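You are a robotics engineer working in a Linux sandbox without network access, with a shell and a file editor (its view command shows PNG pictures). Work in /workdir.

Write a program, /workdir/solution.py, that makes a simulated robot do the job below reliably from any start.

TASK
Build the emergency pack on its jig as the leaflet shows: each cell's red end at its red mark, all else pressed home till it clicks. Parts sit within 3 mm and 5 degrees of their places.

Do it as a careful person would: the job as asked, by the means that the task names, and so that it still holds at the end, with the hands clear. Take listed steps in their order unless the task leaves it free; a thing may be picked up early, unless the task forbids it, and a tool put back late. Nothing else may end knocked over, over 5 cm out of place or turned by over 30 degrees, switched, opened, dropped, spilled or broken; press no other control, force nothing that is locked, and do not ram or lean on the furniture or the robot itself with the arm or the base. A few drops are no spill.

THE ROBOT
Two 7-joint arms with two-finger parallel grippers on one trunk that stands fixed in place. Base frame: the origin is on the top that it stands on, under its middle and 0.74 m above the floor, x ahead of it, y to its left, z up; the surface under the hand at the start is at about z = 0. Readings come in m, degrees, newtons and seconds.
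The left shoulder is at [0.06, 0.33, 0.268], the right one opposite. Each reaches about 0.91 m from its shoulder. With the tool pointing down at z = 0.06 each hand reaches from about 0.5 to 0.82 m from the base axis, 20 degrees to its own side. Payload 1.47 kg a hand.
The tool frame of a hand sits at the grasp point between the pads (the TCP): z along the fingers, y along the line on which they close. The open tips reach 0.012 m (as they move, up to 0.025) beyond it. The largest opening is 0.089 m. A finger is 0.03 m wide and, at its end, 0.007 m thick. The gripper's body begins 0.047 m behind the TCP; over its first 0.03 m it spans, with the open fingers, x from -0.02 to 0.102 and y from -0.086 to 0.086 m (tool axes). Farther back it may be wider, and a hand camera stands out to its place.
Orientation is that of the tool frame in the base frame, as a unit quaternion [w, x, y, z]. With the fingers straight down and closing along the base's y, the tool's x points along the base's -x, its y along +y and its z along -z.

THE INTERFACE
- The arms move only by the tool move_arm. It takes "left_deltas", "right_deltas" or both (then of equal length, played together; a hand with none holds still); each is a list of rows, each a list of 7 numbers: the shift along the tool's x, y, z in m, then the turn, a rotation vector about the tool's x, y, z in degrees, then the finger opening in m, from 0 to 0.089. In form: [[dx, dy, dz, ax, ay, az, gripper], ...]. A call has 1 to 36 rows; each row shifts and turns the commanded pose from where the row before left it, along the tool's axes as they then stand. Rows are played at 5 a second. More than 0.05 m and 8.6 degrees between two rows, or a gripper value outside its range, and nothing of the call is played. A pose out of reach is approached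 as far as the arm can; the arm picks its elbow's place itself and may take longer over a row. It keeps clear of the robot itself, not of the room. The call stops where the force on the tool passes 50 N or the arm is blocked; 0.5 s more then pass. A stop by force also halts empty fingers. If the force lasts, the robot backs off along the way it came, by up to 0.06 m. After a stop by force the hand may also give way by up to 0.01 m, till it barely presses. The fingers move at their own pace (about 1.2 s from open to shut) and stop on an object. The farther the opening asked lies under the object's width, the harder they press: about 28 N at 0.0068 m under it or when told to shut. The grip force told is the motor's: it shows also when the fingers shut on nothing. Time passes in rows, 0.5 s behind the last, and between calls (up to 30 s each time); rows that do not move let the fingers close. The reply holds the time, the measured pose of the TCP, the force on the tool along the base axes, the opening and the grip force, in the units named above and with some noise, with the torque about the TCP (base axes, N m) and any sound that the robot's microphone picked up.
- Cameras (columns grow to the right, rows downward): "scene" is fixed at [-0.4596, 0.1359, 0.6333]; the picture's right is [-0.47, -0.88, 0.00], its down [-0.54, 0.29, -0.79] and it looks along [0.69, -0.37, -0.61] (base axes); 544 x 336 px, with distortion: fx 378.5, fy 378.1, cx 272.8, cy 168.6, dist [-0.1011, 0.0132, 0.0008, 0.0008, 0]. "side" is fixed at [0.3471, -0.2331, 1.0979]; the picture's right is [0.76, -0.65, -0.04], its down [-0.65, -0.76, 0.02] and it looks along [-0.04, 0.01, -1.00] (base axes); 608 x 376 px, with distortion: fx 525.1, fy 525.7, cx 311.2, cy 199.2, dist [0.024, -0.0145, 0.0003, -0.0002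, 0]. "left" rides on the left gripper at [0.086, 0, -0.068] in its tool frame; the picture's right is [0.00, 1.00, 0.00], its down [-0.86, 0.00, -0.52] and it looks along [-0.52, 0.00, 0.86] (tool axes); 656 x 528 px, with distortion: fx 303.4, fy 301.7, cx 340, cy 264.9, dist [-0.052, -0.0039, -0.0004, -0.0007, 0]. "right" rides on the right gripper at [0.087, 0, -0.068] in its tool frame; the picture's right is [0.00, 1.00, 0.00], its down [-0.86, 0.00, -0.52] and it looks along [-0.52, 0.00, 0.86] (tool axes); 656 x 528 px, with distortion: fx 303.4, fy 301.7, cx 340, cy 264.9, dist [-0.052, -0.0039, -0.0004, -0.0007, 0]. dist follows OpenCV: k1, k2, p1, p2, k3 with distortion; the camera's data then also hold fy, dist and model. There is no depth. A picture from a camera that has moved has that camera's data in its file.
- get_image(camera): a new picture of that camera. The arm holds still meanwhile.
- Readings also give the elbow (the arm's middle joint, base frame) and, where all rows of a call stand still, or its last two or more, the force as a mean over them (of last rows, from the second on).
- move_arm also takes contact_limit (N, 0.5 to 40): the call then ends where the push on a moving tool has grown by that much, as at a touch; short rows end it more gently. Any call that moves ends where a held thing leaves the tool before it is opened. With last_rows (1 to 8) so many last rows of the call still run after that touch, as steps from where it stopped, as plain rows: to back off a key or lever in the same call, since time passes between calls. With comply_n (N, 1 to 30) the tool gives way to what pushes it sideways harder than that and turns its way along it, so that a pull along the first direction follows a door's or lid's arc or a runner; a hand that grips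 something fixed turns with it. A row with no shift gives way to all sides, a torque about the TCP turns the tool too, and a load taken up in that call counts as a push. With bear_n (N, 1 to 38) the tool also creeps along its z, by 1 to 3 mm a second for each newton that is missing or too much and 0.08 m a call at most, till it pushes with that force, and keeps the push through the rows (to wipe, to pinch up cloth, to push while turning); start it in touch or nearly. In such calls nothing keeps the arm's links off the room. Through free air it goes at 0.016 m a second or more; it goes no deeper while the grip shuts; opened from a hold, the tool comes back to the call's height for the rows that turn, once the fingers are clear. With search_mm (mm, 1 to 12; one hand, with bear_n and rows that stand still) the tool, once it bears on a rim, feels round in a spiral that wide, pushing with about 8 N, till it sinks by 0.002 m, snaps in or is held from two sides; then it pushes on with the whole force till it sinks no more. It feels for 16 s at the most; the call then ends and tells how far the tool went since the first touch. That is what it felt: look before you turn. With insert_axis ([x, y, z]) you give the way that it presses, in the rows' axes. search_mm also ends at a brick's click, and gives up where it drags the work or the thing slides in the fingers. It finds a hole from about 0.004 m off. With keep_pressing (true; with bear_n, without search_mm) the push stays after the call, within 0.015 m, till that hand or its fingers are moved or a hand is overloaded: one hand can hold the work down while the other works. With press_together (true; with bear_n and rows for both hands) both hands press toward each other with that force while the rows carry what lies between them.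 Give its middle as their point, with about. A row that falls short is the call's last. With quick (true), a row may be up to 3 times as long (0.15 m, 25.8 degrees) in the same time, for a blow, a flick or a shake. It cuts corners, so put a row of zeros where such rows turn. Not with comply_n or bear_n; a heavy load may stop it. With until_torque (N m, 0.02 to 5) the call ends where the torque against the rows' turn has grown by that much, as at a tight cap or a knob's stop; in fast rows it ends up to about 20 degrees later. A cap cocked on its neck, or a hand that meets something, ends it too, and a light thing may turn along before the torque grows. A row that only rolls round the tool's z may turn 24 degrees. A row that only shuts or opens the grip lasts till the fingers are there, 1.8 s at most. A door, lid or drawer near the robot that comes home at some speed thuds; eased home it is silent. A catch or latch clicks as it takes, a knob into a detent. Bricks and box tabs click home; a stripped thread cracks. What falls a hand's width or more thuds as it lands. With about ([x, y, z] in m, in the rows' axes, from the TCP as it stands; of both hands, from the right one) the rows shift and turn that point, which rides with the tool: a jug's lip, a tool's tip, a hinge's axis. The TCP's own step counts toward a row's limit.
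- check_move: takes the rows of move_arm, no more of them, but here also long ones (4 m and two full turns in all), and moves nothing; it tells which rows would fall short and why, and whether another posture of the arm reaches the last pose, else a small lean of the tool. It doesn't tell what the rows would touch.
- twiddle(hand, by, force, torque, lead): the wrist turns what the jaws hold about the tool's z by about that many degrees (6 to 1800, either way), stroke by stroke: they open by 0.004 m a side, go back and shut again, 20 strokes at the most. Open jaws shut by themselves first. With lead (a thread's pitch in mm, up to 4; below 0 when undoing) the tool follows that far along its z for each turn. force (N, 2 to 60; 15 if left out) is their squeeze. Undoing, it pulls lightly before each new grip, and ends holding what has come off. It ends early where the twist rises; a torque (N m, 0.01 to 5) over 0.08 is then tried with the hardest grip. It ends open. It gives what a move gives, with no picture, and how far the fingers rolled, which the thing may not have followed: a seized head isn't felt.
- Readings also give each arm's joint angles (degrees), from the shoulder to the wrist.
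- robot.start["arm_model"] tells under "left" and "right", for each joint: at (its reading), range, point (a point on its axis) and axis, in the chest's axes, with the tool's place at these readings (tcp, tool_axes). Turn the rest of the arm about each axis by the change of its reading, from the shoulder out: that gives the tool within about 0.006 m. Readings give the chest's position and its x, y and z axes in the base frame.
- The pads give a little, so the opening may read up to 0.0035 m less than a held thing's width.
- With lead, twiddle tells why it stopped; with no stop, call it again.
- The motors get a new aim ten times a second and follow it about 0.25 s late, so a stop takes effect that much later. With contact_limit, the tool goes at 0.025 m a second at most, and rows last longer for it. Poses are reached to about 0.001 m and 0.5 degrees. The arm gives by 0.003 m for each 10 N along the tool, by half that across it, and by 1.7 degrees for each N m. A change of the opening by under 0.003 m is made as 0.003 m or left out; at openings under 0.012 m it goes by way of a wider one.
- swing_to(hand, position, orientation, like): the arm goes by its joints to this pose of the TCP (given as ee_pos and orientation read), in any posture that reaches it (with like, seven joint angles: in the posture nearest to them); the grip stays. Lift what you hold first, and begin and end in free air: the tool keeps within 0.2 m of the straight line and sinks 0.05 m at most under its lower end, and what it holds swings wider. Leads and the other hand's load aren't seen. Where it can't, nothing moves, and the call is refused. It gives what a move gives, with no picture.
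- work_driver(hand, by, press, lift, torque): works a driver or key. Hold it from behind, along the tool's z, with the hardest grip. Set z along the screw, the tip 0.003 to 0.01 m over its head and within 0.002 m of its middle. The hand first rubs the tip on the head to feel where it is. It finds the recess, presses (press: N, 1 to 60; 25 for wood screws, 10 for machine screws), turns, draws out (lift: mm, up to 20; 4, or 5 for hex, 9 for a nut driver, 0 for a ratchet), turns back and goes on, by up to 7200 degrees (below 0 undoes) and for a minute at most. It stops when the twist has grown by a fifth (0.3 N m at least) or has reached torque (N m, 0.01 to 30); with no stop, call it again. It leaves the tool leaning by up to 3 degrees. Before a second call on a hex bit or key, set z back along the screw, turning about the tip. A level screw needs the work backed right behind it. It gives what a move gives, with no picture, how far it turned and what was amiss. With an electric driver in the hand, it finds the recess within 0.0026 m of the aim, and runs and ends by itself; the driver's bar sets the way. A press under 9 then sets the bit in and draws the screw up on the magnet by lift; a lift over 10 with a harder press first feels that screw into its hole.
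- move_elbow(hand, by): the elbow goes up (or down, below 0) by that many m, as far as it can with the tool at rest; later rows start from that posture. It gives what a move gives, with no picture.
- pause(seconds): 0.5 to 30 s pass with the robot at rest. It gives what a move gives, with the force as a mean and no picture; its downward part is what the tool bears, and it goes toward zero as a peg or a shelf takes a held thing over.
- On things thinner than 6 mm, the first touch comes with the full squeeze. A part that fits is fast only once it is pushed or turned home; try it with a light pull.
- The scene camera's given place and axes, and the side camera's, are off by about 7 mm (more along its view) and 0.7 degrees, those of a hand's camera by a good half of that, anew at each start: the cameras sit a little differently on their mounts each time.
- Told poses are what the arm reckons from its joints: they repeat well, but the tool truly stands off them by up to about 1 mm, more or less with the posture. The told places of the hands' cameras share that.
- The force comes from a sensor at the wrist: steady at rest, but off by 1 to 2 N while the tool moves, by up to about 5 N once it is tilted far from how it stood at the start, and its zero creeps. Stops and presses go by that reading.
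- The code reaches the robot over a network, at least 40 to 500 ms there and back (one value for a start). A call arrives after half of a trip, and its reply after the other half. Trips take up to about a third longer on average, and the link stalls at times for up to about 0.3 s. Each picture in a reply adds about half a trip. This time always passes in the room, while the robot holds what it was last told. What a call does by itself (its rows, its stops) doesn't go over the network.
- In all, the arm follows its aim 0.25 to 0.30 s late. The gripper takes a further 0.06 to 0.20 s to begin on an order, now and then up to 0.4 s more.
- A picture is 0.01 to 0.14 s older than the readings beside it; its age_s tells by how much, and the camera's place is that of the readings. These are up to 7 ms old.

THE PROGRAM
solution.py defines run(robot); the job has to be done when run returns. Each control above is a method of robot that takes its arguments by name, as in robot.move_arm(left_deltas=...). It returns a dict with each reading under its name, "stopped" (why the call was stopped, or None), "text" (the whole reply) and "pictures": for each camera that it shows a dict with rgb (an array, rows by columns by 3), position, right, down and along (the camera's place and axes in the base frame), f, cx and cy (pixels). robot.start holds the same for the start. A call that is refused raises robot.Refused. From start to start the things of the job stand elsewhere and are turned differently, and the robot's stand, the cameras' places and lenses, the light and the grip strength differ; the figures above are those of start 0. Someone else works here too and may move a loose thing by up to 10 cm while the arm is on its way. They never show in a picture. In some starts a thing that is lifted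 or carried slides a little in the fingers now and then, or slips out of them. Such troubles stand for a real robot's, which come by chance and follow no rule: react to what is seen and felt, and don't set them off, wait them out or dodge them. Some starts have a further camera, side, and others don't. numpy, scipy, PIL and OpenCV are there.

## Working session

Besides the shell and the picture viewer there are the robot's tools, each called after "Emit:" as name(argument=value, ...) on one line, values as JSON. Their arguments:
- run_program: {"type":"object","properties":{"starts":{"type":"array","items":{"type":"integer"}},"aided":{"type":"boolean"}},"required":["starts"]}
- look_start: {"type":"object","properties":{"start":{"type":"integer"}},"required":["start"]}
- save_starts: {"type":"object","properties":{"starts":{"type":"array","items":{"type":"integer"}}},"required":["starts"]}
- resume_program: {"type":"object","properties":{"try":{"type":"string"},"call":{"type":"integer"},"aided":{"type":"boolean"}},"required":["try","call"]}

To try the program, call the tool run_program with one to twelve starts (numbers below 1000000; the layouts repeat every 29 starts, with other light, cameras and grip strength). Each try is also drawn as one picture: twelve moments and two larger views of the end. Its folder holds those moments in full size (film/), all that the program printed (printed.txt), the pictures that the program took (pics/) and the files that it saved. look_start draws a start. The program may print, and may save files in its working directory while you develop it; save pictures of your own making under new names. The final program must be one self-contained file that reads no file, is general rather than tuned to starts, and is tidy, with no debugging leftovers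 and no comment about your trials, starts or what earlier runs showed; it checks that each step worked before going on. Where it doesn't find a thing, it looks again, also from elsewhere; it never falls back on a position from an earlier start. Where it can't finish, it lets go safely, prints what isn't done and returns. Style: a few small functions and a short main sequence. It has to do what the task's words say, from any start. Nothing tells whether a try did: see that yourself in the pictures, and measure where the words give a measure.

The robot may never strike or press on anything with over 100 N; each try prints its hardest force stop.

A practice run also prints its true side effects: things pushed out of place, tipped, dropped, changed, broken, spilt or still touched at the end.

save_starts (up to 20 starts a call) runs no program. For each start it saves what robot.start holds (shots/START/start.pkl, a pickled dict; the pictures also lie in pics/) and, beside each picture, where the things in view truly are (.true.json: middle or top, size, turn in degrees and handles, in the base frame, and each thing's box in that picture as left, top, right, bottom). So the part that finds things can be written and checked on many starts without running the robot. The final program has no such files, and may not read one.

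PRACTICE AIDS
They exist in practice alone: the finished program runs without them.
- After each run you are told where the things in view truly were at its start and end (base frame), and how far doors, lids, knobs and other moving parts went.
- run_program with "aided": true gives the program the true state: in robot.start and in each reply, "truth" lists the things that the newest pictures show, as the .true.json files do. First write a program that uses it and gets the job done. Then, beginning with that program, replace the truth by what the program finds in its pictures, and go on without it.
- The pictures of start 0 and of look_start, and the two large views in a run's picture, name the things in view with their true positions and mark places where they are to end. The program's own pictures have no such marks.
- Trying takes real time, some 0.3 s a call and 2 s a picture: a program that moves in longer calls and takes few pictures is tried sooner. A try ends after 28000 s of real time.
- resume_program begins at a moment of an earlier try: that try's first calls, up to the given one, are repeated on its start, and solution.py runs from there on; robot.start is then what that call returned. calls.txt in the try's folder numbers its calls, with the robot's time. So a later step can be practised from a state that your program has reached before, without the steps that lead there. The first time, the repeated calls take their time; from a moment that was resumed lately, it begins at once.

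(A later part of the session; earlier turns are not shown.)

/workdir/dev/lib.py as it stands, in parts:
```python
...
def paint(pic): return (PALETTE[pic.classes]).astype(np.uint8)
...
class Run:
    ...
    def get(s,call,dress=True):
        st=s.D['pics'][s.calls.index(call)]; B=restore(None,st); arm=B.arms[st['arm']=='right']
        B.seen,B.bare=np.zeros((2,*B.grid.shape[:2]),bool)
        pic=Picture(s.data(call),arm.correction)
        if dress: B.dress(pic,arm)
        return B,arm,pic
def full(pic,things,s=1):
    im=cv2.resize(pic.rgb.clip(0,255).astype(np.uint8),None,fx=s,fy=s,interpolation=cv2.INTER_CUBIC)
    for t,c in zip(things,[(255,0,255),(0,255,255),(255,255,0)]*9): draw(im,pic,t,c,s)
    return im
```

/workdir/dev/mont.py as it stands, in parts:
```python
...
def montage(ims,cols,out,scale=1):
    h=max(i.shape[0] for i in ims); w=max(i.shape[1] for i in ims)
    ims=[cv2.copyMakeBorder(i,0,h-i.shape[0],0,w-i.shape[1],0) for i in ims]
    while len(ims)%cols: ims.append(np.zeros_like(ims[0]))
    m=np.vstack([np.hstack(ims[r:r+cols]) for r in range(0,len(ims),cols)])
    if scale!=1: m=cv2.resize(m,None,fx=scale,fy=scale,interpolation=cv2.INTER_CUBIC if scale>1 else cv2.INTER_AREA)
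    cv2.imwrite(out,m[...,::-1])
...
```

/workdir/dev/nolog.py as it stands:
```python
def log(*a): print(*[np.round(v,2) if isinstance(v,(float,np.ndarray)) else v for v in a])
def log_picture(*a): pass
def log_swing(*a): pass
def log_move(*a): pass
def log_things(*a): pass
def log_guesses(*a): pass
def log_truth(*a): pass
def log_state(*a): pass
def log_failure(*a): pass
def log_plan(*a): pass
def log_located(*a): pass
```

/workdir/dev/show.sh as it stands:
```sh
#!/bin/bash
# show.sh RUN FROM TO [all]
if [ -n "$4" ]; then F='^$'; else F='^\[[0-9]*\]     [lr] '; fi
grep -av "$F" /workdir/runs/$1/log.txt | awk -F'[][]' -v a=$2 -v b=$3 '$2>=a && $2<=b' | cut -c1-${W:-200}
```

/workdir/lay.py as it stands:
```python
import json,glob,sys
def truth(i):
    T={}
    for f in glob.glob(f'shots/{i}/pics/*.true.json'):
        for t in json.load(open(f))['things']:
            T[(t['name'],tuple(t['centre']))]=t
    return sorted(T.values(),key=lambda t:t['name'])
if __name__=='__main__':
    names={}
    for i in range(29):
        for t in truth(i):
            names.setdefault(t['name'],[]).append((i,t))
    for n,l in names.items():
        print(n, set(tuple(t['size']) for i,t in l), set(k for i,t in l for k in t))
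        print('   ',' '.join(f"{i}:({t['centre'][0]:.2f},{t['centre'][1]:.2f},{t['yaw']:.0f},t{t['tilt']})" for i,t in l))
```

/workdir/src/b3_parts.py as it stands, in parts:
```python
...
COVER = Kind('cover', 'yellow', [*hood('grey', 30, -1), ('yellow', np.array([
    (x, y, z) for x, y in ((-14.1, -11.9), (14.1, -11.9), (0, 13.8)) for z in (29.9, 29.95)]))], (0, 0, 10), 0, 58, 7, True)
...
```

```bash
cd /workdir && grep -a "STATE\|FAILURE" runs/030_start18/log.txt | cut -c1-120; W=200 dev/show.sh 030_start18 520 680 | head -120
```

```text
[62] STATE 0 case t 115.8 cpu 11.99
[86] STATE 1 board t 158.7 cpu 13.8
[110] STATE 2 fuse t 197.6 cpu 15.55
[164] STATE 3 relay t 294.8 cpu 18.83
[194] STATE 4 green terminal t 348.6 cpu 20.13
[264] STATE 5 orange terminal t 472.9 cpu 26.37
[305] FAILURE 1 the orange terminal slipped out of the fingers
[406] STATE 6 cord grip t 730.8 cpu 38.08
[474] STATE 7 cord grip t 855.1 cpu 42.04
[525] STATE 8 cell t 944.8 cpu 44.29
[565] STATE 9 cell t 1010.9 cpu 48.17
[578] FAILURE 2 the cell slipped out of the fingers
[611] STATE 10 cell t 1085.8 cpu 53.45
[655] STATE 11 lid t 1158.8 cpu 56.86
[681] STATE 12 cover t 1207.5 cpu 58.4
[693] FAILURE 3 the cover is no longer where it was seen
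[700] FAILURE 4 the cover is no longer where it was seen
[707] FAILURE 5 the cover is no longer where it was seen
[716] FAILURE 6 the cover is no longer where it was seen
[727] FAILURE 7 the cover is no longer where it was seen
[734] FAILURE 8 the cover is no longer where it was seen
[741] FAILURE 9 the cover is no longer where it was seen
[750] FAILURE 10 the cover is no longer where it was seen
[757] FAILURE 11 the cover is no longer where it was seen
[764] FAILURE 12 the cover is no longer where it was seen
[771] FAILURE 13 the cover is no longer where it was seen
[780] FAILURE 14 the cover is no longer where it was seen
[520] press 20 [ 1.02 -1.02 -1.93] [ 0.23 -0.12 -0.03]
[521] press 26 [ 0.62 -0.61 -0.93] [ 0.46 -0.35 -0.15]
[522] top height 1.03
[525] STATE 8 cell t 944.8 cpu 44.29
[528] things cell(248,-420,0.87) cell(249,-372,0.86) cell(247,-468,0.66) cove(145,-437,0.56)
[528] plan cell move right 0.63 at [ 248.76 -372.24   14.95] pitch -40.0 [238.26 -96.68  -0.05]
[531] over cell [0.28 0.07] 0.53 [0.67]
[532] truth yellow cell [0.04 0.43 0.05] yaw -91.0 -90.9 tilt 9
[544] things cell(237,-95,0.83)
[544] plan cell seat right 0.0 at [236.95 -95.49  11.45] pitch -0.0 
[548] over cell [1.37 0.02] 0.84 [0.89]
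[549] truth yellow cell [-0.56  0.72 -0.45] yaw -37.0 -36.77 tilt 11
[555] hold [-0.04  0.58  0.28] [ 0.   -0.   -0.11] 0.84
[555] parent [-0.35  0.4  -0.78 -0.   -0.06 -0.09  0.28 -0.35 -0.03  0.    0.    0.12] 0.85
[557] aim [  0.28  -0.04 -15.75] [-0.02 -0.05 -0.12]
[558] touch [ 0.04 -0.18 -2.95]
[559] home [-0.09 -1.49 -0.66] [ 0.13 -0.38 -0.2 ]
[561] hold [-0.14 -0.02 -0.08] [ 0.   -0.   -0.04] 0.65
[561] engaged [-1.36 -0.8   0.34]
[565] sits [-0.1  -0.18 -0.54 -0.05 -0.19 -0.03] [-0.96  0.11 -0.39 -0.12 -0.23  0.15] 0.71 [0.24]
[565] truth yellow cell [-0.64 -0.03 -0.2 ] yaw -91.0 -90.95 tilt 11
[565] STATE 9 cell t 1010.9 cpu 48.17
[570] things cell(247,-468,0.82) cell(248,-420,0.79)
[570] plan cell seat right 0.85 at [ 247.64 -420.28   14.95] pitch -15.0 
[573] over cell [0.26 0.35] 0.63 [0.83]
[574] truth yellow cell [0.12 0.31 0.05] yaw -91.0 -90.8 tilt 9
[578] SWING right [ 0.09 -0.35 -0.14  0.08 -0.1   0.16  0.03] stopped (right hand): the held thing left the tool; the commanded pose is now the measured one
[578] FAILURE 2 the cell slipped out of the fingers
[585]   stray 0 [ 363.89 -232.75   24.92] [ 0.08  0.   -0.07] -0.36 0.12
[585]   stray 1 [ 363.73 -232.59   31.96] [-0.04 -0.   -0.06] -0.39 0.02
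[585]   stray 2 [ 360.87 -230.94   43.03] [ 0.47 -0.05 -0.06] -0.43 0.22
[585]   stray 3 [ 151.35 -437.36   23.1 ] [ 69.95  37.44 153.56] 0.34 0.18
[585]   stray 4 [ 152.09 -437.13   23.46] [152.07  13.21  30.09] 0.32 0.16
[585]   stray 5 [ 152.33 -437.36   23.55] [152.03  14.2   30.58] 0.32 0.17
[585]   stray 6 [ 142.9  -437.46   18.08] [ -43.96  -59.04 -150.05] 0.28 0.09
[585]   stray 7 [ 142.62 -440.75   18.39] [ 45.19  33.27 159.86] 0.33 0.17
[585]   stray 8 [ 139.86 -439.7    17.52] [ -39.03  -48.15 -140.68] 0.31 0.1
[585] located None
[585] things 
[585] things cell(243,-472,0.93) cove(146,-437,0.79) cell(323,-486,0.72) lid(365,-503,0.62)
[585] things cell(242,-472,0.92)
[588] things cell(242,-472,0.84) cell(321,-487,0.70)
[588] plan cell seat right 1.22 at [ 242.2  -471.65   14.95] pitch -15.0 
[591] over cell [0.39 0.72] 0.78 [0.91]
[592] truth yellow cell [0.98 0.98 0.05] yaw -91.0 -90.36 tilt 11
[599] hold [-0.15 -1.8   2.05] [-0.    0.   -0.19] 0.8
[599] parent [-0.04  0.27 -0.5  -0.01 -0.17  0.01 -0.35 -0.1  -0.02  0.    0.   -0.13] 0.93
[601] hold [ 0.09 -0.02  0.04] [-0.   -0.   -0.31] 0.87
[601] parent [-0.13  0.3  -0.56 -0.02 -0.2   0.01 -0.33 -0.11 -0.03  0.    0.   -0.14] 0.92
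[603] aim [ -0.06  -0.53 -15.64] [ 0.08 -0.18  0.1 ]
[604] touch [ 0.36  0.2  -1.24]
[605] home [0.39 1.21 0.25] [-0.49  0.23  0.02]
[607] hold [ 0.07  0.04 -0.22] [-0.    0.    0.04] 0.78
[607] engaged [-0.91  0.18  0.17]
[611] sits [ 0.12  0.54 -0.41 -0.19 -0.11 -0.09] [-1.02 -0.26 -0.09  0.13 -1.36  0.8 ] 0.88 [0.2]
[611] truth yellow cell [-2.02  0.22  0.8 ] yaw 89.0 89.05 tilt 4
[611] STATE 10 cell t 1085.8 cpu 53.45
[615] things cell(323,-487,0.67)
[615] plan cell move right 0.77 at [ 322.93 -486.88   11.45] pitch -0.0 [ 248.09 -106.85   -0.05]
[619] over cell [0.31 0.02] 0.56 [0.38]
[620] truth yellow cell [-1.2   0.02 -0.45] yaw -37.0 143.1 tilt 117
[634] things cell(248,-107,0.94)
[634] plan cell seat right 0.0 at [ 248.37 -107.28   11.45] pitch -0.0 
[638] over cell [1.09 0.03] 0.9 [0.9]
[639] truth yellow cell [0.18 1.28 0.55] yaw 145.0 -34.94 tilt 116
[645] hold [-0.28  0.64  0.22] [-0.  -0.  -0.1] 0.86
[645] parent [ 0.13  0.28 -0.95 -0.01  0.01  0.03 -0.8  -0.46 -0.02  0.    0.   -0.  ] 0.84
[647] aim [ -0.2    0.12 -15.81] [-0.1  -0.02  0.14]
[648] touch [-0.23 -0.27 -2.91]
[649] home [-0.35 -1.27 -0.71] [-0.02  0.06  0.14]
[651] hold [-0.19  0.02 -0.17] [-0.   -0.   -0.13] 0.73
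[651] engaged [-1.97 -0.38  0.66]
[655] sits [ 0.28 -0.49 -1.13 -0.13 -0.11 -0.06] [-1.42  0.59  0.79 -0.38 -0.54 -0.23] 0.82 [0.28]
[655] truth yellow cell [-0.5   0.46  0.8 ] yaw 89.0 -90.95 tilt 116
[655] STATE 11 lid t 1158.8 cpu 56.86
[659] things lid(364,-504,0.83)
[659] plan lid seat right 0.0 at [ 364.11 -504.05   15.  ] pitch -0.0 
[663] over lid [1.37 0.07] 0.77 [0.87]
[664] truth long pack lid [ 0.25 -0.16  0.  ] yaw 68.0 67.6 tilt 0
[670] hold [-0.38  0.13  0.72] [ 0.   -0.   -0.16] 0.8
[670] parent [ 0.24 -0.07 -0.1  -0.01  0.02 -0.01  0.12  0.21  0.    0.    0.    0.21] 0.97
[672] aim [ 0.03 -0.55 -9.99] [0.16 0.03 0.19]
[673] touch [-0.17 -0.44 -0.99]
[674] press 17 [-0.58 -0.93 -0.69] [ 0.08 -0.05  0.19]
[675] press 24 [-0.57 -0.33  0.11] [ 0.24 -0.05  0.19]
[676] home [-0.57 -0.33  0.11] [ 0.24 -0.05  0.19]
```

```bash
cd /workdir && cat src/b2_see.py src/b4_find.py; cat dev/lib.py
```

```text
# ---------------------------------------------------------------- pictures

PALETTE = np.array(list(COLOURS.values()), np.float32)
FAMILY = np.array([CODE[{'white': 'grey', 'lime': 'green', 'olive': 'green'}.get(name, name)] for name in COLOURS])


def chroma(rgb):
    return (rgb + .3) / (rgb.sum(-1, keepdims=True) + .9)


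def balance(rgb):
    """A picture smoothed a little, with the blue of the bench brought to its known shade."""
    hue, saturation, value = cv2.split(cv2.cvtColor(rgb, cv2.COLOR_RGB2HSV))
    mat = rgb[(hue > 97) & (hue < 116) & (saturation > 80) & (value > 35)]
    gain = PALETTE[CODE['bench']] / np.median(mat, 0) if len(mat) > 2000 else 1
    return cv2.GaussianBlur((rgb * gain).astype(np.float32), (0, 0), .6)


def classify(rgb):
    """The code of the nearest known colour for each pixel."""
    codes = np.uint8([CODE[name] for name in COLOURS if name not in ('white', 'black', 'blue', 'metal', 'hidden')])
    shares, known, light = chroma(rgb), chroma(PALETTE[codes]), rgb.mean(2)
    classes = codes[(shares @ known.T - (known ** 2).sum(1) / 2).argmax(2)]
    classes[(classes == CODE['bench']) & (shares[..., 2] - shares[..., 1] > .16)] = CODE['blue']
    dull = (classes == CODE['grey']) | (classes == CODE['wall'])
    classes[(light < 18) | dull & (light < 78)] = CODE['black']
    return classes


class Picture:
    """A picture with its camera. scene lists the known things in view; those in riders move with the camera."""

    def __init__(self, data, correction=np.eye(4)):
        self.rgb, self.told, self.scene, self.riders = balance(data['rgb']), shift(*data['position']), [], {}
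        self.told[:3, :3] = Rotation.from_matrix(np.transpose([data['right'], data['down'], data['along']])).as_matrix()
        self.camera = self.told @ correction
        self.focal = np.array([data['f'], data.get('fy', data['f'])])
        self.centre = np.array([data['cx'], data['cy']])
        self.lens = np.array(data.get('dist', [0] * 5), float)
        self.classes = classify(self.rgb)

    @property
    def eye(self):
        return self.camera[:3, 3]

    def pixels(self, local):
        """Where points given in the camera's frame show."""
        x, y = np.moveaxis(local[..., :2] / np.maximum(local[..., 2:], 1e-3), -1, 0)
        k1, k2, p1, p2, k3 = self.lens
        r2 = np.minimum(x * x + y * y, 3)
        k = 1 + r2 * (k1 + r2 * (k2 + r2 * k3))
        bent = [x * k + 2 * p1 * x * y + p2 * (r2 + 2 * x * x), y * k + p1 * (r2 + 2 * y * y) + 2 * p2 * x * y]
        return np.stack(bent, -1) * self.focal + self.centre

    def project(self, points):
        return self.pixels(moved(inverse(self.camera), points))

    def rays(self, pixels):
        """The directions of pixels in the camera's frame."""
        flat = (np.reshape(pixels, (-1, 1, 2)) - self.centre) / self.focal
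        flat = cv2.undistortPointsIter(flat, np.eye(3), self.lens, None, None, (cv2.TERM_CRITERIA_COUNT, 12, 0))
        return np.c_[flat[:, 0], np.ones(len(flat))]

    def ground(self, pixels, height):
        """The points at this height that show at the pixels."""
        rays = self.rays(pixels) @ self.camera[:3, :3].T
        return self.eye + rays * ((height - self.eye[2]) / np.minimum(rays[:, 2:], -1e-3))

    def inside(self, pixels, border=4):
        return ((pixels > border) & (pixels < np.subtract(self.rgb.shape[1::-1], border + 1))).all(-1)

    def colour_at(self, pixels):
        inside = self.inside(pixels, 0)
        x, y = np.moveaxis(np.where(inside[..., None], pixels + .5, 0).astype(int), -1, 0)
        return np.where(inside, self.classes[y, x], CODE['hidden'])

    def hide(self, covered):
        """Marks as hidden the pixels for whose rays (base frame) the function holds."""
        height, width = self.classes.shape
        grid = np.stack(np.meshgrid(np.arange(1.5, width, 4), np.arange(1.5, height, 4)), -1)
        rays = self.rays(grid) @ self.camera[:3, :3].T
        mask = covered(rays / np.linalg.norm(rays, axis=1)[:, None]).reshape(grid.shape[:2]).astype(np.uint8)
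        self.classes[cv2.resize(mask, (width, height), interpolation=cv2.INTER_NEAREST) > 0] = CODE['hidden']

    def blobs(self, family):
        """The patches of a family of colours: their middles, and their areas as if they were on the bench."""
        mask = cv2.morphologyEx((FAMILY[self.classes] == family).astype(np.uint8), cv2.MORPH_OPEN, np.ones((2, 2)))
        _, _, stats, middles = cv2.connectedComponentsWithStats(mask)
        for area, middle in zip(stats[1:, 4], middles[1:] - .5):
            if area > 12:
                sight = moved(inverse(self.camera), self.ground(middle, .01)[0])
                if np.linalg.norm(sight) < 1.6:
                    yield middle, area * sight[2] ** 3 / np.linalg.norm(sight) / self.focal.prod()

    def cast(self, pixels, thing, local):
        """For each pixel the depth, the colour and the piece of the thing (or -1) that the models show there."""
        rays = self.rays(pixels)
        depth, piece = thing.kind.shape.hit(local, rays)
        colour = np.where(piece < 0, CODE['bench'], thing.kind.shape.colours[piece])
        for other, pose in ({other: inverse(self.camera) @ other.pose for other in self.scene} | self.riders).items():
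            if other is not thing:
                d, p = other.kind.shape.hit(pose, rays)
                nearer = d < depth - MM * (piece >= 0)
                depth[nearer], colour[nearer], piece[nearer] = d[nearer], other.kind.shape.colours[p[nearer]], -1
        return depth, colour, piece

    def backdrop(self):
        """For each pixel the depth of the known things, and how well they explain its colour."""
        height, width = self.classes.shape
        grid = np.stack(np.meshgrid(np.arange(.5, width, 2), np.arange(.5, height, 2)), -1)
        depth, colour, _ = self.cast(grid, self.scene[0], inverse(self.camera) @ self.scene[0].pose)
        depth = np.minimum(depth, moved(inverse(self.camera), self.ground(grid, 0))[:, 2])
        depth, colour = (v.reshape(grid.shape[:2]).repeat(2, 0).repeat(2, 1)[:height, :width] for v in (depth, colour))
        explained = np.max([LIKENESS[np.roll(colour, by, (0, 1)), self.classes]
                            for by in itertools.product((-2, 0, 2), repeat=2)], 0)
        return np.dstack([depth, explained]).astype(np.float32)


def sample(image, pixels):
    pixels = pixels.astype(np.float32)
    return cv2.remap(image, pixels[..., 0], pixels[..., 1], cv2.INTER_LINEAR, borderMode=cv2.BORDER_REPLICATE)


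def outline(picture, thing, local):
    """The points of a thing that show as borders between colours, their normals and the colours on both sides."""
    owner, points, along, faces = thing.kind.shape.edges
    sides, placed = faces @ inverse(local)[:, 3], moved(local, points)
    index = np.flatnonzero(sides[:, 0] * sides[:, 1] < 0)
    index = index[picture.inside(picture.pixels(placed[index])) & (placed[index, 2] > .02)]
    if not len(index):
        return np.zeros((0, 3)), np.zeros((0, 2)), np.zeros((2, 0, 3))
    pixels = picture.pixels(placed[index])
    tangent = picture.pixels(placed[index] + along[index] @ local[:3, :3].T * MM) - pixels
    normal = tangent[:, ::-1] * (1, -1) / (np.linalg.norm(tangent, axis=1)[:, None] + 1e-9)
    found = picture.cast(np.r_[pixels - 1.5 * normal, pixels + 1.5 * normal], thing, local)
    depth, colour, piece = (np.reshape(v, (2, -1)) for v in found)
    own = piece == owner[index]
    keep = (own[0] != own[1]) & (colour[0] != colour[1]) & (colour != CODE['hidden']).all(0)
    keep &= np.where(own[0], depth[1], depth[0]) > placed[index, 2] - 2 * MM
    return points[index[keep]], normal[keep], PALETTE[colour[:, keep]]


def find_edges(picture, pixels, normals, colours, reach):
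    """How far along its normal each expected border lies in the picture, and how clear it is."""
    if not len(pixels):
        return np.zeros(0), np.zeros(0)
    steps = np.arange(-reach - 2, reach + 2.1, .5)
    lines = pixels[:, None] + steps[:, None] * normals[:, None]
    across = normals[:, None, ::-1] * (1, -1)
    profile = sum(sample(picture.rgb, lines + side * across) for side in (-1, 0, 1)) / 3
    slope = np.linalg.norm(profile[:, 2:] - profile[:, :-2], axis=2)[:, 2:-2]
    hue, light = (chroma(colours[1]) - chroma(colours[0]))[:, None], (colours[1] - colours[0]).mean(1)[:, None]
    size = np.linalg.norm(hue, axis=2)
    by_hue = ((chroma(profile[:, 6:]) - chroma(profile[:, :-6])) * hue).sum(2) / (.4 * size ** 2 + 1e-9)
    by_light = (abs(light) < 100) | ((profile[:, 6:] - profile[:, :-6]).sum(2) * light > 0)
    fitting = np.clip(np.where(size > .04, by_hue, by_light), 0, 1)[:, 1:-1]
    middle, each = slope[:, 1:-1], np.arange(len(pixels))
    score = ((middle >= slope[:, :-2]) & (middle > slope[:, 2:])) * fitting ** 2 * np.sqrt(middle)
    best = np.argmax(score * (1 - .3 * (steps[4:-4] / reach) ** 2), 1)
    before, top, after = (slope[each, best + k] for k in range(3))
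    offset = steps[4 + best] + .25 * np.clip((before - after) / np.minimum(before - 2 * top + after, -1e-6), -1, 1)
    return offset, np.clip(score[each, best] - 1.5, 0, 2) / 2


def adjust(views, place, sigma, reaches):
    """Fits parameters to the edges in pictures.

    views lists (picture, thing); place(x) gives the pose of each thing in its camera's frame; sigma says how far
    each parameter may be from 0. Returns the parameters and the share of the edges that agree with them.
    """
    x, free, support = np.zeros(len(sigma)), np.flatnonzero(sigma), 0.
    for reach in reaches:
        seen, clear = [], []
        for (picture, thing), local in zip(views, place(x)):
            points, normals, colours = outline(picture, thing, local)
            pixels = picture.pixels(moved(local, points))
            offset, weight = find_edges(picture, pixels, normals, colours, reach)
            seen.append((picture, points, normals, (pixels * normals).sum(1) + offset))
            clear.append(weight)
        clear = np.concatenate(clear)
        if len(clear) < 10:
            return x, 0.

        def misfit(x):
            return np.concatenate([(picture.pixels(moved(local, points)) * normals).sum(1) - found
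                                   for (picture, points, normals, found), local in zip(seen, place(x))])

        error = misfit(x)
        J = np.stack([(misfit(x + .01 * np.eye(len(x))[k]) - error) / .01 for k in free], 1)
        dx, prior = np.zeros(len(free)), 1 / np.array(sigma, float)[free] ** 2
        for width in np.geomspace(reach, max(.5, reach / 5), 6):
            weight = clear / (1 + ((error + J @ dx) / width) ** 2) ** 2
            dx = -np.linalg.solve((J.T * weight) @ J + np.diag(prior), (J.T * weight) @ error + prior * x[free])
        x[free] += dx
        support = np.mean((clear > .1) / (1 + (error + J @ dx) ** 4))
    return x, support


def settle(thing, pictures, reaches=(5, 3, 2), sigma=(3, 3, 0, 0, 0, 8)):
    """The pose of a thing on the bench that fits the pictures best, and how well it does."""
    around = shift(*thing.middle)

    def pose(x):
        return around @ nudge(x) @ inverse(around) @ thing.pose

    x, support = adjust([(picture, thing) for picture in pictures],
                        lambda x: [inverse(picture.camera) @ pose(x) for picture in pictures], sigma, reaches)
    return pose(x), support


# ---------------------------------------------------------------- finding things in a picture

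LIKENESS = .75 * (FAMILY[:, None] == FAMILY) + .25 * np.eye(len(COLOURS))
LIKENESS[CODE['white'], CODE['grey']] = 1
LIKENESS[[CODE['grey'], CODE['white'], CODE['black']], [CODE['black'], CODE['black'], CODE['grey']]] = .5
LIKENESS[CODE['metal'], [CODE[name] for name in ('grey', 'bench', 'wall', 'black')]] = 1
LIKENESS[:, CODE['hidden']] = .45


def agreement(picture, kind, poses):
    """How well the colours on and around a thing at each of the poses agree with the picture, from 0 to 1."""
    shape, local = kind.shape, inverse(picture.camera) @ np.reshape(poses, (-1, 4, 4))
    points, areas, colours = shape.skin
    ring = shape.frame(2.5 * MM + .015 * shape.size.max())
    R, t = local[:, :3, :3], local[:, None, :3, 3]
    seen = picture.colour_at(picture.pixels(np.r_[points, ring] @ R.transpose(0, 2, 1) + t))
    eye = -t @ R
    weight = np.maximum(((eye - points) * areas).sum(2), 0)
    groups = colours[:, None] == np.unique(colours)
    shares = weight @ groups + 1e-9
    matches = (weight * LIKENESS[colours, seen[:, :len(points)]]) @ groups / shares
    shares = np.sqrt(shares / shares.sum(1, keepdims=True))
    around = np.full(len(COLOURS), .1)
    around[[CODE[name] for name in ('bench', 'wall', 'hidden', 'black')]] = 1, .7, .6, .5 + .5 * (kind is CELL)
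    around[FAMILY == FAMILY[kind.mark]] = 0
    free = ~crosses(eye, ring - eye, shape.low - MM, shape.high + MM)
    clear = (free * around[seen[:, len(points):]]).sum(1) / (free.sum(1) + 1e-9)
    return np.exp((shares * np.log(matches + .03)).sum(1) / shares.sum(1)) * clear


def planar(x, y, yaw):
    """Poses along the bench, for many places at once."""
    x, y, yaw = np.broadcast_arrays(x, y, np.radians(yaw))
    T = np.tile(np.eye(4), (yaw.size, 1, 1))
    T[:, 0, 3], T[:, 1, 3], T[:, 1, 0], T[:, 0, 0] = x.ravel(), y.ravel(), np.sin(yaw).ravel(), np.cos(yaw).ravel()
    T[:, 0, 1], T[:, 1, 1] = -T[:, 1, 0], T[:, 0, 0]
    return T


def climb(rate, poses, spread, rounds=4):
    """The best pose near the given ones, by scattering ever closer around those that rate highest."""
    random = np.random.default_rng(0)
    for narrowing in .6 ** np.arange(rounds):
        best = np.repeat(poses[np.argsort(-rate(poses))[:4]], 12, 0)
        steps = random.normal(0, narrowing, (3, len(best))) * (np.arange(len(best)) % 12 > 0)
        poses = best @ planar(steps[0] * spread, steps[1] * spread / 2, steps[2] * 6)
    rates = rate(poses)
    return poses[rates.argmax()], rates.max()


def match(picture, kind, rest, pixel):
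    """The thing of this kind that agrees best with the picture, given that a mark of it shows at the pixel."""
    shape, poses = kind.shape, []
    yaws = np.arange(0, 360, 15 if kind.small else 6)
    for hull in itertools.compress(shape.hulls[:1] if kind.small else shape.hulls, shape.colours == kind.mark):
        mark = moved(rest, hull.points.mean(0))
        poses.append(planar(*picture.ground(pixel, mark[2])[0, :2], yaws) @ shift(-mark[0], -mark[1]))
    pose, score = climb(lambda poses: agreement(picture, kind, poses @ rest), np.concatenate(poses),
                        .08 * shape.size.max(), 2 if kind.small else 5)
    return Thing(kind, pose @ rest, np.linalg.norm(pose[:3, 3] - picture.eye), score)


def shows(picture, thing, pixel, margin=3 * MM):
    """Whether the pixel lies on a thing."""
    local, shape = inverse(thing.pose) @ picture.camera, thing.kind.shape
    return crosses(local[:3, 3], picture.rays(pixel)[0] @ local[:3, :3].T, shape.low - margin, shape.high + margin)


def candidates(picture, kind, taken):
    """The things of one kind that the patches of its mark colour may belong to, outside the things taken."""
    marked = max(hull.area for hull in itertools.compress(kind.shape.hulls, kind.shape.colours == kind.mark))
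    for pixel, area in picture.blobs(FAMILY[kind.mark]):
        if .04 * marked < area < marked and not any(shows(picture, thing, pixel) for thing in taken):
            things = [match(picture, kind, rest, pixel) for rest in kind.rests[:3]]
            for thing in things:
                if thing.score > .3 and not kind.small:
                    thing.pose, support = settle(thing, [picture], (16, 8, 4, 2), (8, 8, 0, 0, 0, 8))
                    thing.score = (agreement(picture, kind, thing.pose)[0] + support) / 2
            thing = max(things, key=lambda thing: thing.score + .04 * (thing is things[0]))
            if thing.score > .5:
                yield thing


def detect(picture, kinds, known):
    """The things of these kinds that a picture shows beside the known ones; the large ones are found first."""
    found = list(known)
    for small in (False, True):
        things = [thing for kind in kinds if kind.small == small for thing in candidates(picture, kind, found)]
        for thing in sorted(things, key=lambda thing: -thing.score):
            if not any(overlap(thing, other) for other in found):
                found.append(thing)
    return found[len(known):]


def overlap(a, b):
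    """Whether two things would take up the same room."""
    return any((abs(moved(inverse(p.pose), q.middle) - p.kind.shape.middle) < p.kind.shape.size / 2 + 5 * MM).all()
               for p, q in ((a, b), (b, a)))


def socket_evidence(thing, picture):
    """Up to 1 where a picture shows the socket of a brick as expected, down to -1 where it should and does not."""
    if thing.kind.socket is None:
        return 0.
    sight = moved(inverse(thing.pose), picture.eye)
    facing = np.clip((-sight[2] / np.linalg.norm(sight) - .15) / .2, 0, 1)
    grid = np.array([(x, y, 0) for x in (-1, -.5, 0, .5, 1) for y in (-1, -.5, 0, .5, 1)])
    hole, face = np.multiply((*thing.kind.socket, 0), MM / 2), thing.kind.shape.size / 2
    points = np.stack([grid * hole * .6, grid / np.maximum(abs(grid).max(1), .1)[:, None] * (hole + face) / 2])
    pixels = picture.project(moved(thing.pose, points))
    if (picture.colour_at(pixels) == CODE['hidden']).any():
        return 0.
    inner, rim = sample(picture.rgb, pixels).max(2).astype(float)
    return facing * np.clip((.84 - np.percentile(inner, 75) / (np.percentile(rim, 40) + 1)) / .1, -1, 1)


def identify(kinds, pictures, middle, expected):
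    """The ways in which a small thing near a point may lie, the likeliest first, without repeats."""
    first, guesses = pictures[0], []
    for kind in kinds:
        for rest in kind.rests:
            start = match(first, kind, rest, first.project(middle))
            for yaw in (0, 90, 180, 270):
                thing = Thing(kind, spun(start.pose, start.middle, yaw=yaw))
                if not any(alike(thing, other) for other in guesses):
                    thing.pose, support = settle(thing, pictures, (10, 5, 3, 2))
                    thing.score = support + np.mean([agreement(picture, kind, thing.pose) for picture in pictures])
                    evidence = [socket_evidence(thing, picture) for picture in pictures]
                    thing.score += .3 * max(evidence, key=abs) + .25 * min(0, thing.pose[2, 2])
                    thing.score += .2 * (expected.sure and alike(thing, expected))
                    guesses.append(thing)
    guesses.sort(key=lambda thing: -thing.score)
    return [thing for i, thing in enumerate(guesses) if not any(alike(thing, other) for other in guesses[:i])]


def novelty(picture, kind, poses):
    """How much better a thing at each of the poses explains a picture than the known things do without it."""
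    points, areas, colours = kind.shape.skin
    sizes = np.linalg.norm(areas, axis=1)
    stress = 1 / np.sqrt((colours[:, None] == colours) @ sizes)  # small marks count for more than their area
    local = inverse(picture.camera) @ np.reshape(poses, (-1, 4, 4))
    R, t = local[:, :3, :3], local[:, None, :3, 3]
    placed = points @ R.transpose(0, 2, 1) + t
    pixels = picture.pixels(placed)
    depth, explained = np.moveaxis(sample(picture.backdrop, pixels), -1, 0)
    gain = np.where(placed[..., 2] < depth + MM, LIKENESS[colours, picture.colour_at(pixels)] - .8 * explained - .1, 0)
    weight = np.maximum((-t @ R)[:, 0] @ areas.T, 0) / np.linalg.norm(t, axis=2)
    return 4 * (weight * gain) @ stress / (sizes @ stress)


def proposals(picture, kind, random, count=1200):
    """Random poses that have a mark of the thing where the picture shows that colour unexpectedly."""
    depth, explained = np.moveaxis(picture.backdrop, -1, 0)
    mask = (FAMILY[picture.classes] == FAMILY[kind.mark]) & (LIKENESS[kind.mark, picture.classes] > explained)
    rows, columns = np.nonzero(cv2.erode(mask.astype(np.uint8), np.ones((3, 3))))
    if not len(rows):
        return np.zeros((0, 4, 4))
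    chosen, (points, _, colours) = random.integers(len(rows), size=count), kind.shape.skin
    nearer = depth[rows[chosen], columns[chosen]] - random.uniform(0, .012 + 1.4 * kind.shape.size[2], count)
    marks = moved(picture.camera, picture.rays(np.c_[columns, rows][chosen]) * nearer[:, None])
    poses = planar(0, 0, random.uniform(0, 360, count))
    tilts = random.normal(0, 120 if kind.shape.size.max() < .05 else 1 / kind.shape.size[[1, 0, 2]] ** .8, (count, 3))
    poses[:, :3, :3] = poses[:, :3, :3] @ Rotation.from_rotvec(tilts, degrees=True).as_matrix()
    poses[:, :3, 3] = marks - (poses[:, :3, :3] @ random.choice(points[colours == kind.mark], count)[..., None])[..., 0]
    return poses


def tumble(rate, poses, shape, random):
    """The poses that rate highest, each improved by ever smaller random shifts and turns."""
    poses = poses[np.argsort(-rate(poses))[:40]]
    for narrowing in .8 ** np.arange(14):
        steps = np.tile(np.eye(4), (20, 1, 1))
        levers = np.linalg.norm(shape.size * (1 - np.eye(3)), axis=1) / 2
        stride = narrowing * (2 * MM + .03 * shape.size.max())
        steps[1:, :3, :3] = Rotation.from_rotvec(random.normal(0, 1.5 * stride / levers, (19, 3))).as_matrix()
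        steps[1:, :3, 3] = random.normal(0, stride, (19, 3))
        tried = poses[:, None] @ shift(*shape.middle) @ steps @ shift(*-shape.middle)
        rates = rate(tried).reshape(-1, 20)
        poses = tried[np.arange(len(tried)), rates.argmax(1)][np.argsort(-rates.max(1))[:max(6, int(.85 * len(tried)))]]
    return poses


def locate(kind, pictures, seat):
    """A thing that may lie anyhow on the known ones, perhaps on its seat; None if the pictures do not show it."""
    random, guesses = np.random.default_rng(0), []

    def rate(poses):
        return np.mean([novelty(picture, kind, poses) for picture in pictures], 0)

    straight = [raised(seat, height) for height in np.linspace(0, kind.entry, 3)]
    anyhow = np.concatenate([straight, *[proposals(picture, kind, random) for picture in pictures]])
    for index, pose in enumerate([*straight, *tumble(rate, anyhow, kind.shape, random)]):
        thing = Thing(kind, pose)
        thing.sure, tilt = index < len(straight), 2 if index < len(straight) else 8
        thing.pose, support = settle(thing, pictures, (8, 5, 3, 2), (2, 2, 2, tilt, tilt, tilt))
        thing.sure &= gap(thing.pose, seat)[1] < 20
        gain = rate(thing.pose)[0]
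        thing.score = gain + support / 2 + .12 * thing.sure + .03 * thing.pose[2, 2]
        log('  stray', index, thing.middle * 1e3, rotation_vector(inverse(seat) @ thing.pose), gain, support)  #dev
        if gain > (.3 if kind.small else .07) and support > .3 and gain + support > .6 and thing.middle[2] > 2 * MM:
            guesses.append(thing)
    thing = max(guesses, key=lambda thing: thing.score, default=None)
    if thing and kind is CELL:
        roll = np.degrees(np.arctan2(thing.pose[2, 0], thing.pose[2, 2]))
        thing.pose = thing.pose @ shift(*kind.shape.middle) @ turn(y=roll) @ shift(*-kind.shape.middle)
    log_located(thing, seat)  #dev
    return thing


def alike(a, b):
    return a.kind is b.kind and any(gap(a.pose @ twin, b.pose)[1] < 20 for twin in a.kind.twins)


import sys,pickle,time,glob,json,os; sys.path.insert(0,'/workdir/dev'); sys.path.insert(0,'/workdir')
from mont import *
import lay
for f in sorted(glob.glob('/workdir/src/*.py')): exec(compile(open(f).read(),f,'exec'))
def paint(pic): return (PALETTE[pic.classes]).astype(np.uint8)
def draw(im,pic,thing,col=(255,0,255),s=1,off=(0,0)):
    L=inverse(pic.camera)@thing.pose; pts,n,ch=outline(pic,thing,L)
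    for p in pic.pixels(moved(L,pts)): cv2.circle(im,tuple(int(v) for v in np.round(((p-off+.5)*s-.5)*16)),12,col,-1,cv2.LINE_AA,4)
    return im
def zoom(pic,things,s=3,pad=20,gamma=1,around=None):
    px=np.concatenate([pic.project(moved(t.pose,t.kind.shape.frame())) for t in (around or things)])
    lo=np.clip(px.min(0)-pad,0,600).astype(int); hi=np.clip(px.max(0)+pad,10,700).astype(int)
    im=cv2.resize((255*(pic.rgb[lo[1]:hi[1],lo[0]:hi[0]].clip(0,255)/255)**gamma).astype(np.uint8),None,fx=s,fy=s,interpolation=cv2.INTER_CUBIC)
    for t,c in zip(things,[(255,0,255),(0,255,255),(255,255,0)]*9): draw(im,pic,t,c,s,lo)
    return im
exec(open('/workdir/dev/nolog.py').read())
class Fake:
    class Refused(Exception): pass
    def __init__(s,i): s.start=pickle.load(open(f'/workdir/shots/{i}/start.pkl','rb'))
def true_jig(i):
    cells=[t for t in lay.truth(i) if 'cell' in t['name']]
    return shift(*np.mean([t['centre'] for t in cells],0)[:2])@turn(z=cells[0]['yaw'])@shift(-.255,.11)
def true_leaflet(i):
    t=[t for t in lay.truth(i) if 'leaf' in t['name']][0]
    return shift(*t['centre'][:2])@turn(z=t['yaw'])@shift(y=-.0965)
class Sim(Fake):
    """kinematics only"""
    def __init__(s,i): Fake.__init__(s,i); s.state={k:v for k,v in s.start.items() if k!='pictures'}; s.state['stopped']=None; s.n=0
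    def put(s,hand,q):
        T=s.bench.arms[hand=='right'].chain.forward(q)[0][0]; x,y,z,w=Rotation.from_matrix(T[:3,:3]).as_quat()
        s.state.update({hand+'_ee_pos':T[:3,3],hand+'_orientation':[w,x,y,z],hand+'_joint angles':np.degrees(q)}); return s.state
    def swing_to(s,hand,position,orientation,like): s.n+=1; return s.put(hand,np.radians(like))
    def move_arm(s,left_deltas=None,right_deltas=None,**k):
        hand='left' if left_deltas else 'right'; a=s.bench.arms[hand=='right']; T=a.pose
        for r in left_deltas or right_deltas: T=T@shift(*r[:3])@turn(*r[3:6])
        s.state[hand+'_opening']=r[6]
        return s.put(hand,a.chain.solve(T,a.q)[0][0])
def sim_bench(i):
    r=Sim(i); r.bench=B=Bench(r); return B
KEY={'case':CASE,'board':BOARD,'fuse':FUSE,'relay':RELAY,'green lamp':GREEN,'orange':ORANGE,'cord':CORD,'cell':CELL,'lid':LID,'cover':COVER,'lens':LENS,'button':BUTTON}
def kind_of(n): return next((k for s,k in KEY.items() if s in n),None)
def true_bench(i,rng=None):
    B=sim_bench(i); B.jig=Thing(JIG,true_jig(i)); B.leaflet=Thing(LEAFLET,true_leaflet(i)@LEAN); B.make_room()
    for t in lay.truth(i):
        k=kind_of(t['name'])
        if k:
            rest=k.rests[1 if k is FUSE else 2 if k in(GREEN,ORANGE,CORD) else 0]
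            B.loose.append(Thing(k,shift(*t['centre'][:2])@turn(z=t['yaw']+(rng.integers(4)*90 if rng and k.socket else 0))@rest))
    sq=B.squares; balls=np.c_[sq.reshape(-1,3),np.zeros(B.bare.size)][:,None]
    B.bare=(clearance(balls,[t.block() for t in B.things]+B.tall).reshape(B.bare.shape)>.01)&(abs(B.grid[...,0])<.5)&(abs(B.grid[...,1]+.05)<.3); B.seen[:]=True
    return B
_h={}; _src=open('/workdir/dev/hooks.py').read(); exec(_src[:_src.index('LOG =')]+_src[_src.index('def pack('):_src.index('def log_picture(')])
class Run:
    def __init__(s,r,st='*'):
        s.dir=glob.glob(f'/workdir/runs/{int(r):03d}_start{st}')[0]; s.D=pickle.load(open(s.dir+'/dev.pkl','rb'))
        s.files=[f for f in sorted(glob.glob(s.dir+'/pics/*.png')) if not os.path.basename(f).startswith('000')]
        s.files.sort(key=lambda f:int(os.path.basename(f).split('_')[0])); s.files=s.files[-len(s.D['pics']):]
        s.calls=[p['call'] for p in s.D['pics']]
    def data(s,call):
        f=s.files[s.calls.index(call)]; d=json.load(open(f[:-4]+'.json')); d['rgb']=cv2.imread(f)[...,::-1].copy(); return d
    def get(s,call,dress=True):
        st=s.D['pics'][s.calls.index(call)]; B=restore(None,st); arm=B.arms[st['arm']=='right']
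        B.seen,B.bare=np.zeros((2,*B.grid.shape[:2]),bool)
        pic=Picture(s.data(call),arm.correction)
        if dress: B.dress(pic,arm)
        return B,arm,pic
def full(pic,things,s=1):
    im=cv2.resize(pic.rgb.clip(0,255).astype(np.uint8),None,fx=s,fy=s,interpolation=cv2.INTER_CUBIC)
    for t,c in zip(things,[(255,0,255),(0,255,255),(255,255,0)]*9): draw(im,pic,t,c,s)
    return im
```

```bash
cd /workdir && W=200 dev/show.sh 030_start18 681 716; cat dev/mont.py; ./r <<'E'
from lib import *
R=Run(30,18); print([c for c in R.calls if c>610])
ims=[]
for c in (619,638,645,655):
    B,arm,pic=R.get(c); ims.append(full(pic,[]))
cv2.imwrite('/workdir/view/a.png',np.vstack([np.hstack(ims[:2]),np.hstack(ims[2:])])[...,::-1])
E
```

```text
[681] sits [ 0.27 -0.55 -0.59 -0.04 -0.02 -0.06] [-0.43 -0.09  0.28 -0.21  0.21  0.02] 0.9 [0.18]
[681] truth long pack lid [-0.65 -0.28  0.3 ] yaw -91.0 -90.95 tilt 0
[681] STATE 12 cover t 1207.5 cpu 58.4
[686] things 
[688] things cove(147,-439,0.61)
[690] things cove(145,-437,0.60)
[690] plan cover move right 0.7 at [ 145.39 -437.39   14.98] pitch -30.0 [ 373.28 -398.94    0.  ]
[693] over cover [0.48 1.38] 0.36 [0.57]
[693] FAILURE 3 the cover is no longer where it was seen
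[697] things cove(146,-437,0.60)
[697] plan cover move right 1.44 at [ 145.79 -437.34   14.98] pitch -30.0 [188.45 -85.84   0.  ]
[700] over cover [0.28 1.01] 0.36 [0.56]
[700] FAILURE 4 the cover is no longer where it was seen
[704] things cove(146,-437,0.63)
[704] plan cover move right 0.93 at [ 145.5  -437.22   14.98] pitch -30.0 [ 372.95 -418.94    0.  ]
[707] over cover [0.62 0.52] 0.31 [0.53]
[707] FAILURE 5 the cover is no longer where it was seen
[711] things cove(145,-438,0.84)
[713] things cove(146,-437,0.64)
[713] plan cover move right 1.13 at [ 145.76 -437.34   14.98] pitch -30.0 [ 382.95 -419.11    0.  ]
[716] over cover [0.33 0.71] 0.34 [0.54]
[716] FAILURE 6 the cover is no longer where it was seen
import pickle,sys,cv2,numpy as np
def montage(ims,cols,out,scale=1):
    h=max(i.shape[0] for i in ims); w=max(i.shape[1] for i in ims)
    ims=[cv2.copyMakeBorder(i,0,h-i.shape[0],0,w-i.shape[1],0) for i in ims]
    while len(ims)%cols: ims.append(np.zeros_like(ims[0]))
    m=np.vstack([np.hstack(ims[r:r+cols]) for r in range(0,len(ims),cols)])
    if scale!=1: m=cv2.resize(m,None,fx=scale,fy=scale,interpolation=cv2.INTER_CUBIC if scale>1 else cv2.INTER_AREA)
    cv2.imwrite(out,m[...,::-1])
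def crop(im,x,y,w,h,s=1,gain=1):
    c=cv2.convertScaleAbs(im[max(0,y):y+h,max(0,x):x+w],alpha=gain)
    return cv2.resize(c,None,fx=s,fy=s,interpolation=cv2.INTER_CUBIC)
def grid_view(pic,T,z,rng,s,step=10,gamma=1):
    a,b=np.meshgrid(np.arange(rng[0],rng[1],s),np.arange(rng[3],rng[2],-s))
    P=np.stack([a,b,0*a+z],-1)*1e-3
    im=(255*(pic.sample(P@T[:3,:3].T+T[:3,3])/255.)**gamma).astype(np.uint8)
    for u in np.arange(-300,300,step):
        for v in np.arange(-300,300,step):
            cv2.circle(im,(int(round((u-rng[0])/s)),int(round((rng[3]-v)/s))),2 if u%50==0 and v%50==0 else 1,(255,255,0) if u==0 or v==0 else (255,0,255),-1)
    return im
[611, 615, 619, 634, 638, 645, 651, 655, 659, 663, 670, 681, 686, 688, 690, 693, 697, 700, 704, 707, 711, 713, 716, 720, 722, 724, 727, 731, 734, 738, 741, 745, 747, 750, 754, 757, 761, 764, 768, 771, 775, 777, 780]
```

View /workdir/view/a.png

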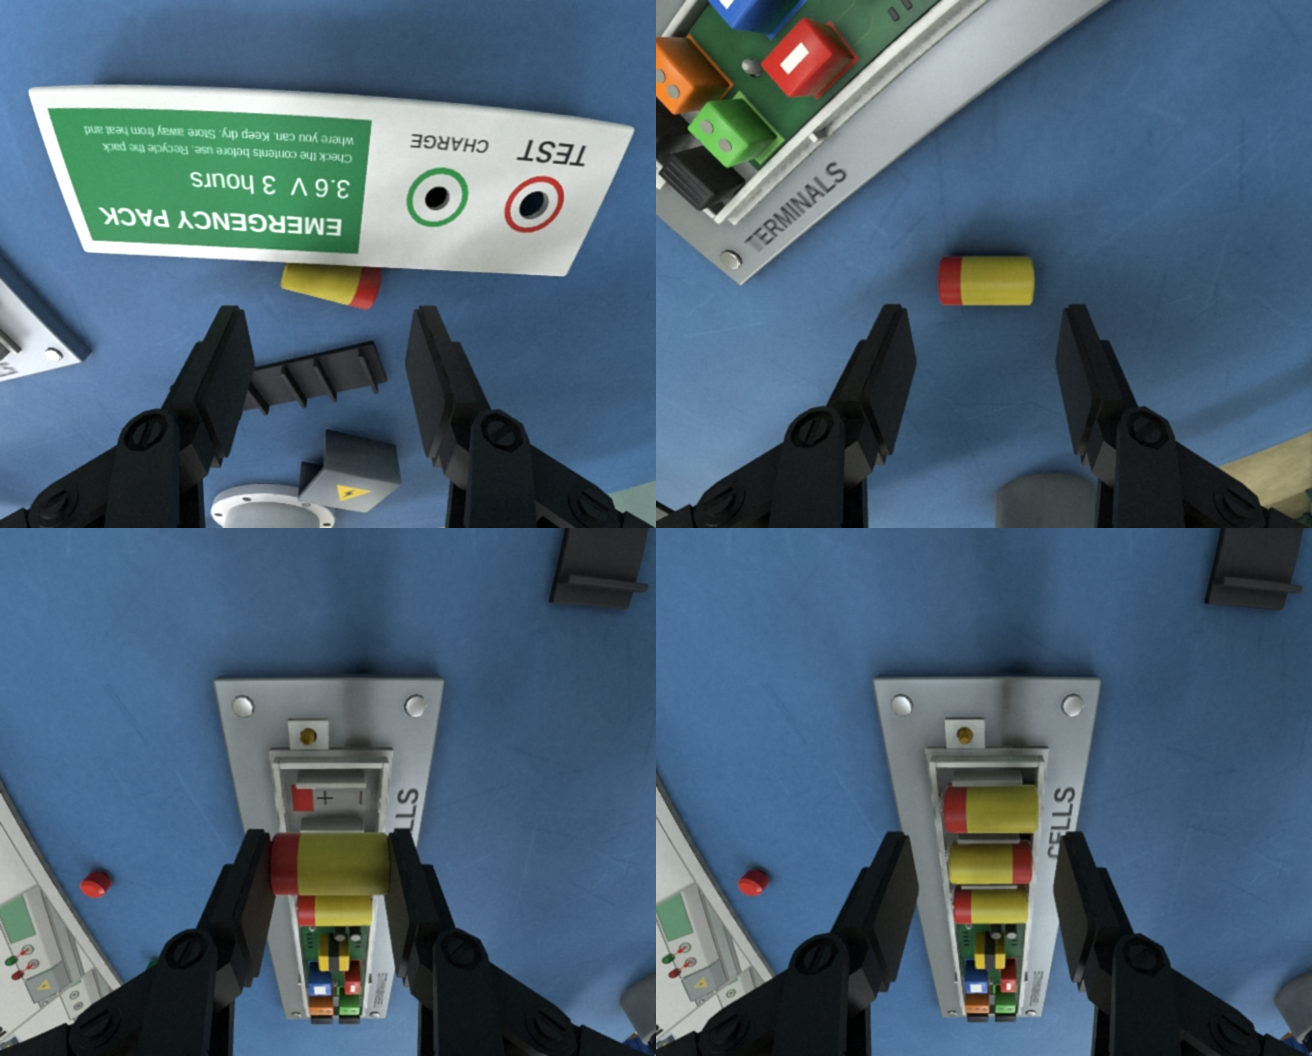

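```bash
cd /workdir && ./r <<'E'
from lib import *
R=Run(30,18)
ims=[]
for c in (690,693):
    B,arm,pic=R.get(c); t=[t for t in B.loose if t.kind is COVER] or [R.get(693)[0].loose[-1]]
    t=[t for t in R.get(693)[0].loose if t.kind is COVER]
    ims+= [full(pic,t), paint(pic)]
R=Run(30,16)
os.system("grep -a -B4 FAILURE /workdir/runs/030_start16/log.txt | cut -c1-200")
montage(ims,2,'/workdir/view/a.png')
E
cat src/b1_shape.py | head -50
```

```text
[388] aim [-0.23  0.05 -8.73] [-0.22 -0.   -0.11]
[389]     r 7 [-0.04 -0.    6.2 ] {'contact_limit': 3} z 52.8 e [ 0.1 -0.2 -0. ] F [ 0.4 -0.1  0.3] w 12.0 28.1 
[389] touch [ 0.15 -0.23 -3.22]
[390] hold [-0.05 -0.   -5.06] [-0.  0. -0.] 0.0
[390] FAILURE 1 the cord grip is not in the fingers as it should be
--
[536] things cove(206,-131,0.63)
[536] plan cover seat right 0.5 at [ 205.73 -131.32   14.98] pitch -0.0 
[537]     r 1 [0. 0. 0.]  z 68.6 e [-0.1 -0.1  0.1] F [ 0.4 -0.1 -0.1] w 69.9 0.0 
[540] over cover [2.12 0.12] 0.29 [0.77]
[540] FAILURE 2 the cover is no longer where it was seen
# ---------------------------------------------------------------- shapes

COLOURS = {'bench': (66, 97, 130), 'white': (205, 207, 203), 'grey': (118, 124, 126), 'black': (42, 43, 44),
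           'red': (180, 58, 55), 'orange': (204, 118, 50), 'yellow': (200, 178, 62), 'green': (54, 139, 75),
           'lime': (105, 181, 88), 'olive': (55, 97, 64), 'blue': (40, 80, 170), 'wall': (78, 108, 106),
           'metal': (125, 135, 145), 'hidden': (1, 1, 1)}
CODE = {name: code for code, name in enumerate(COLOURS)}


def box(colour, x, y, z, bevel=0.):
    """A box between these limits, its edges bevelled."""
    corners = np.array(list(itertools.product(x, y, z)), float)
    inward = -bevel * np.sign(corners - corners.mean(0))
    return colour, np.concatenate([corners + inward * (1 - axis) for axis in np.eye(3)])


def drum(colour, x, y, *profile):
    """A round piece about an upright axis, from its (radius, height) pairs."""
    angles = np.arange(24) * np.pi / 12
    return colour, np.array([(x + r * np.cos(a), y + r * np.sin(a), z) for r, z in profile for a in angles])


def patch(colour, x, y, z):
    return box(colour, x, y, (z, z + .05))


def spot(colour, x, y, radius, z):
    return drum(colour, x, y, (radius, z), (radius, z + .05))


def about(middle, size):
    return middle - size / 2, middle + size / 2


def crosses(eye, rays, low, high):
    """Which rays pass through the box between two corners."""
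    with np.errstate(divide='ignore', invalid='ignore'):
        a, b = (low - eye) / rays, (high - eye) / rays
    return np.maximum(np.minimum(a, b).max(-1), 0) < np.maximum(a, b).min(-1)


class Shape:
    """A thing made of coloured convex pieces."""

    def __init__(self, *pieces):
        self.hulls = [ConvexHull(vertices * MM) for _, vertices in pieces]
        self.planes = [np.unique(hull.equations.round(7), axis=0) for hull in self.hulls]
        self.colours = np.array([CODE[colour] for colour, _ in pieces])
        self.corners = np.concatenate([hull.points for hull in self.hulls])
        self.low, self.high = self.corners.min(0), self.corners.max(0)
```

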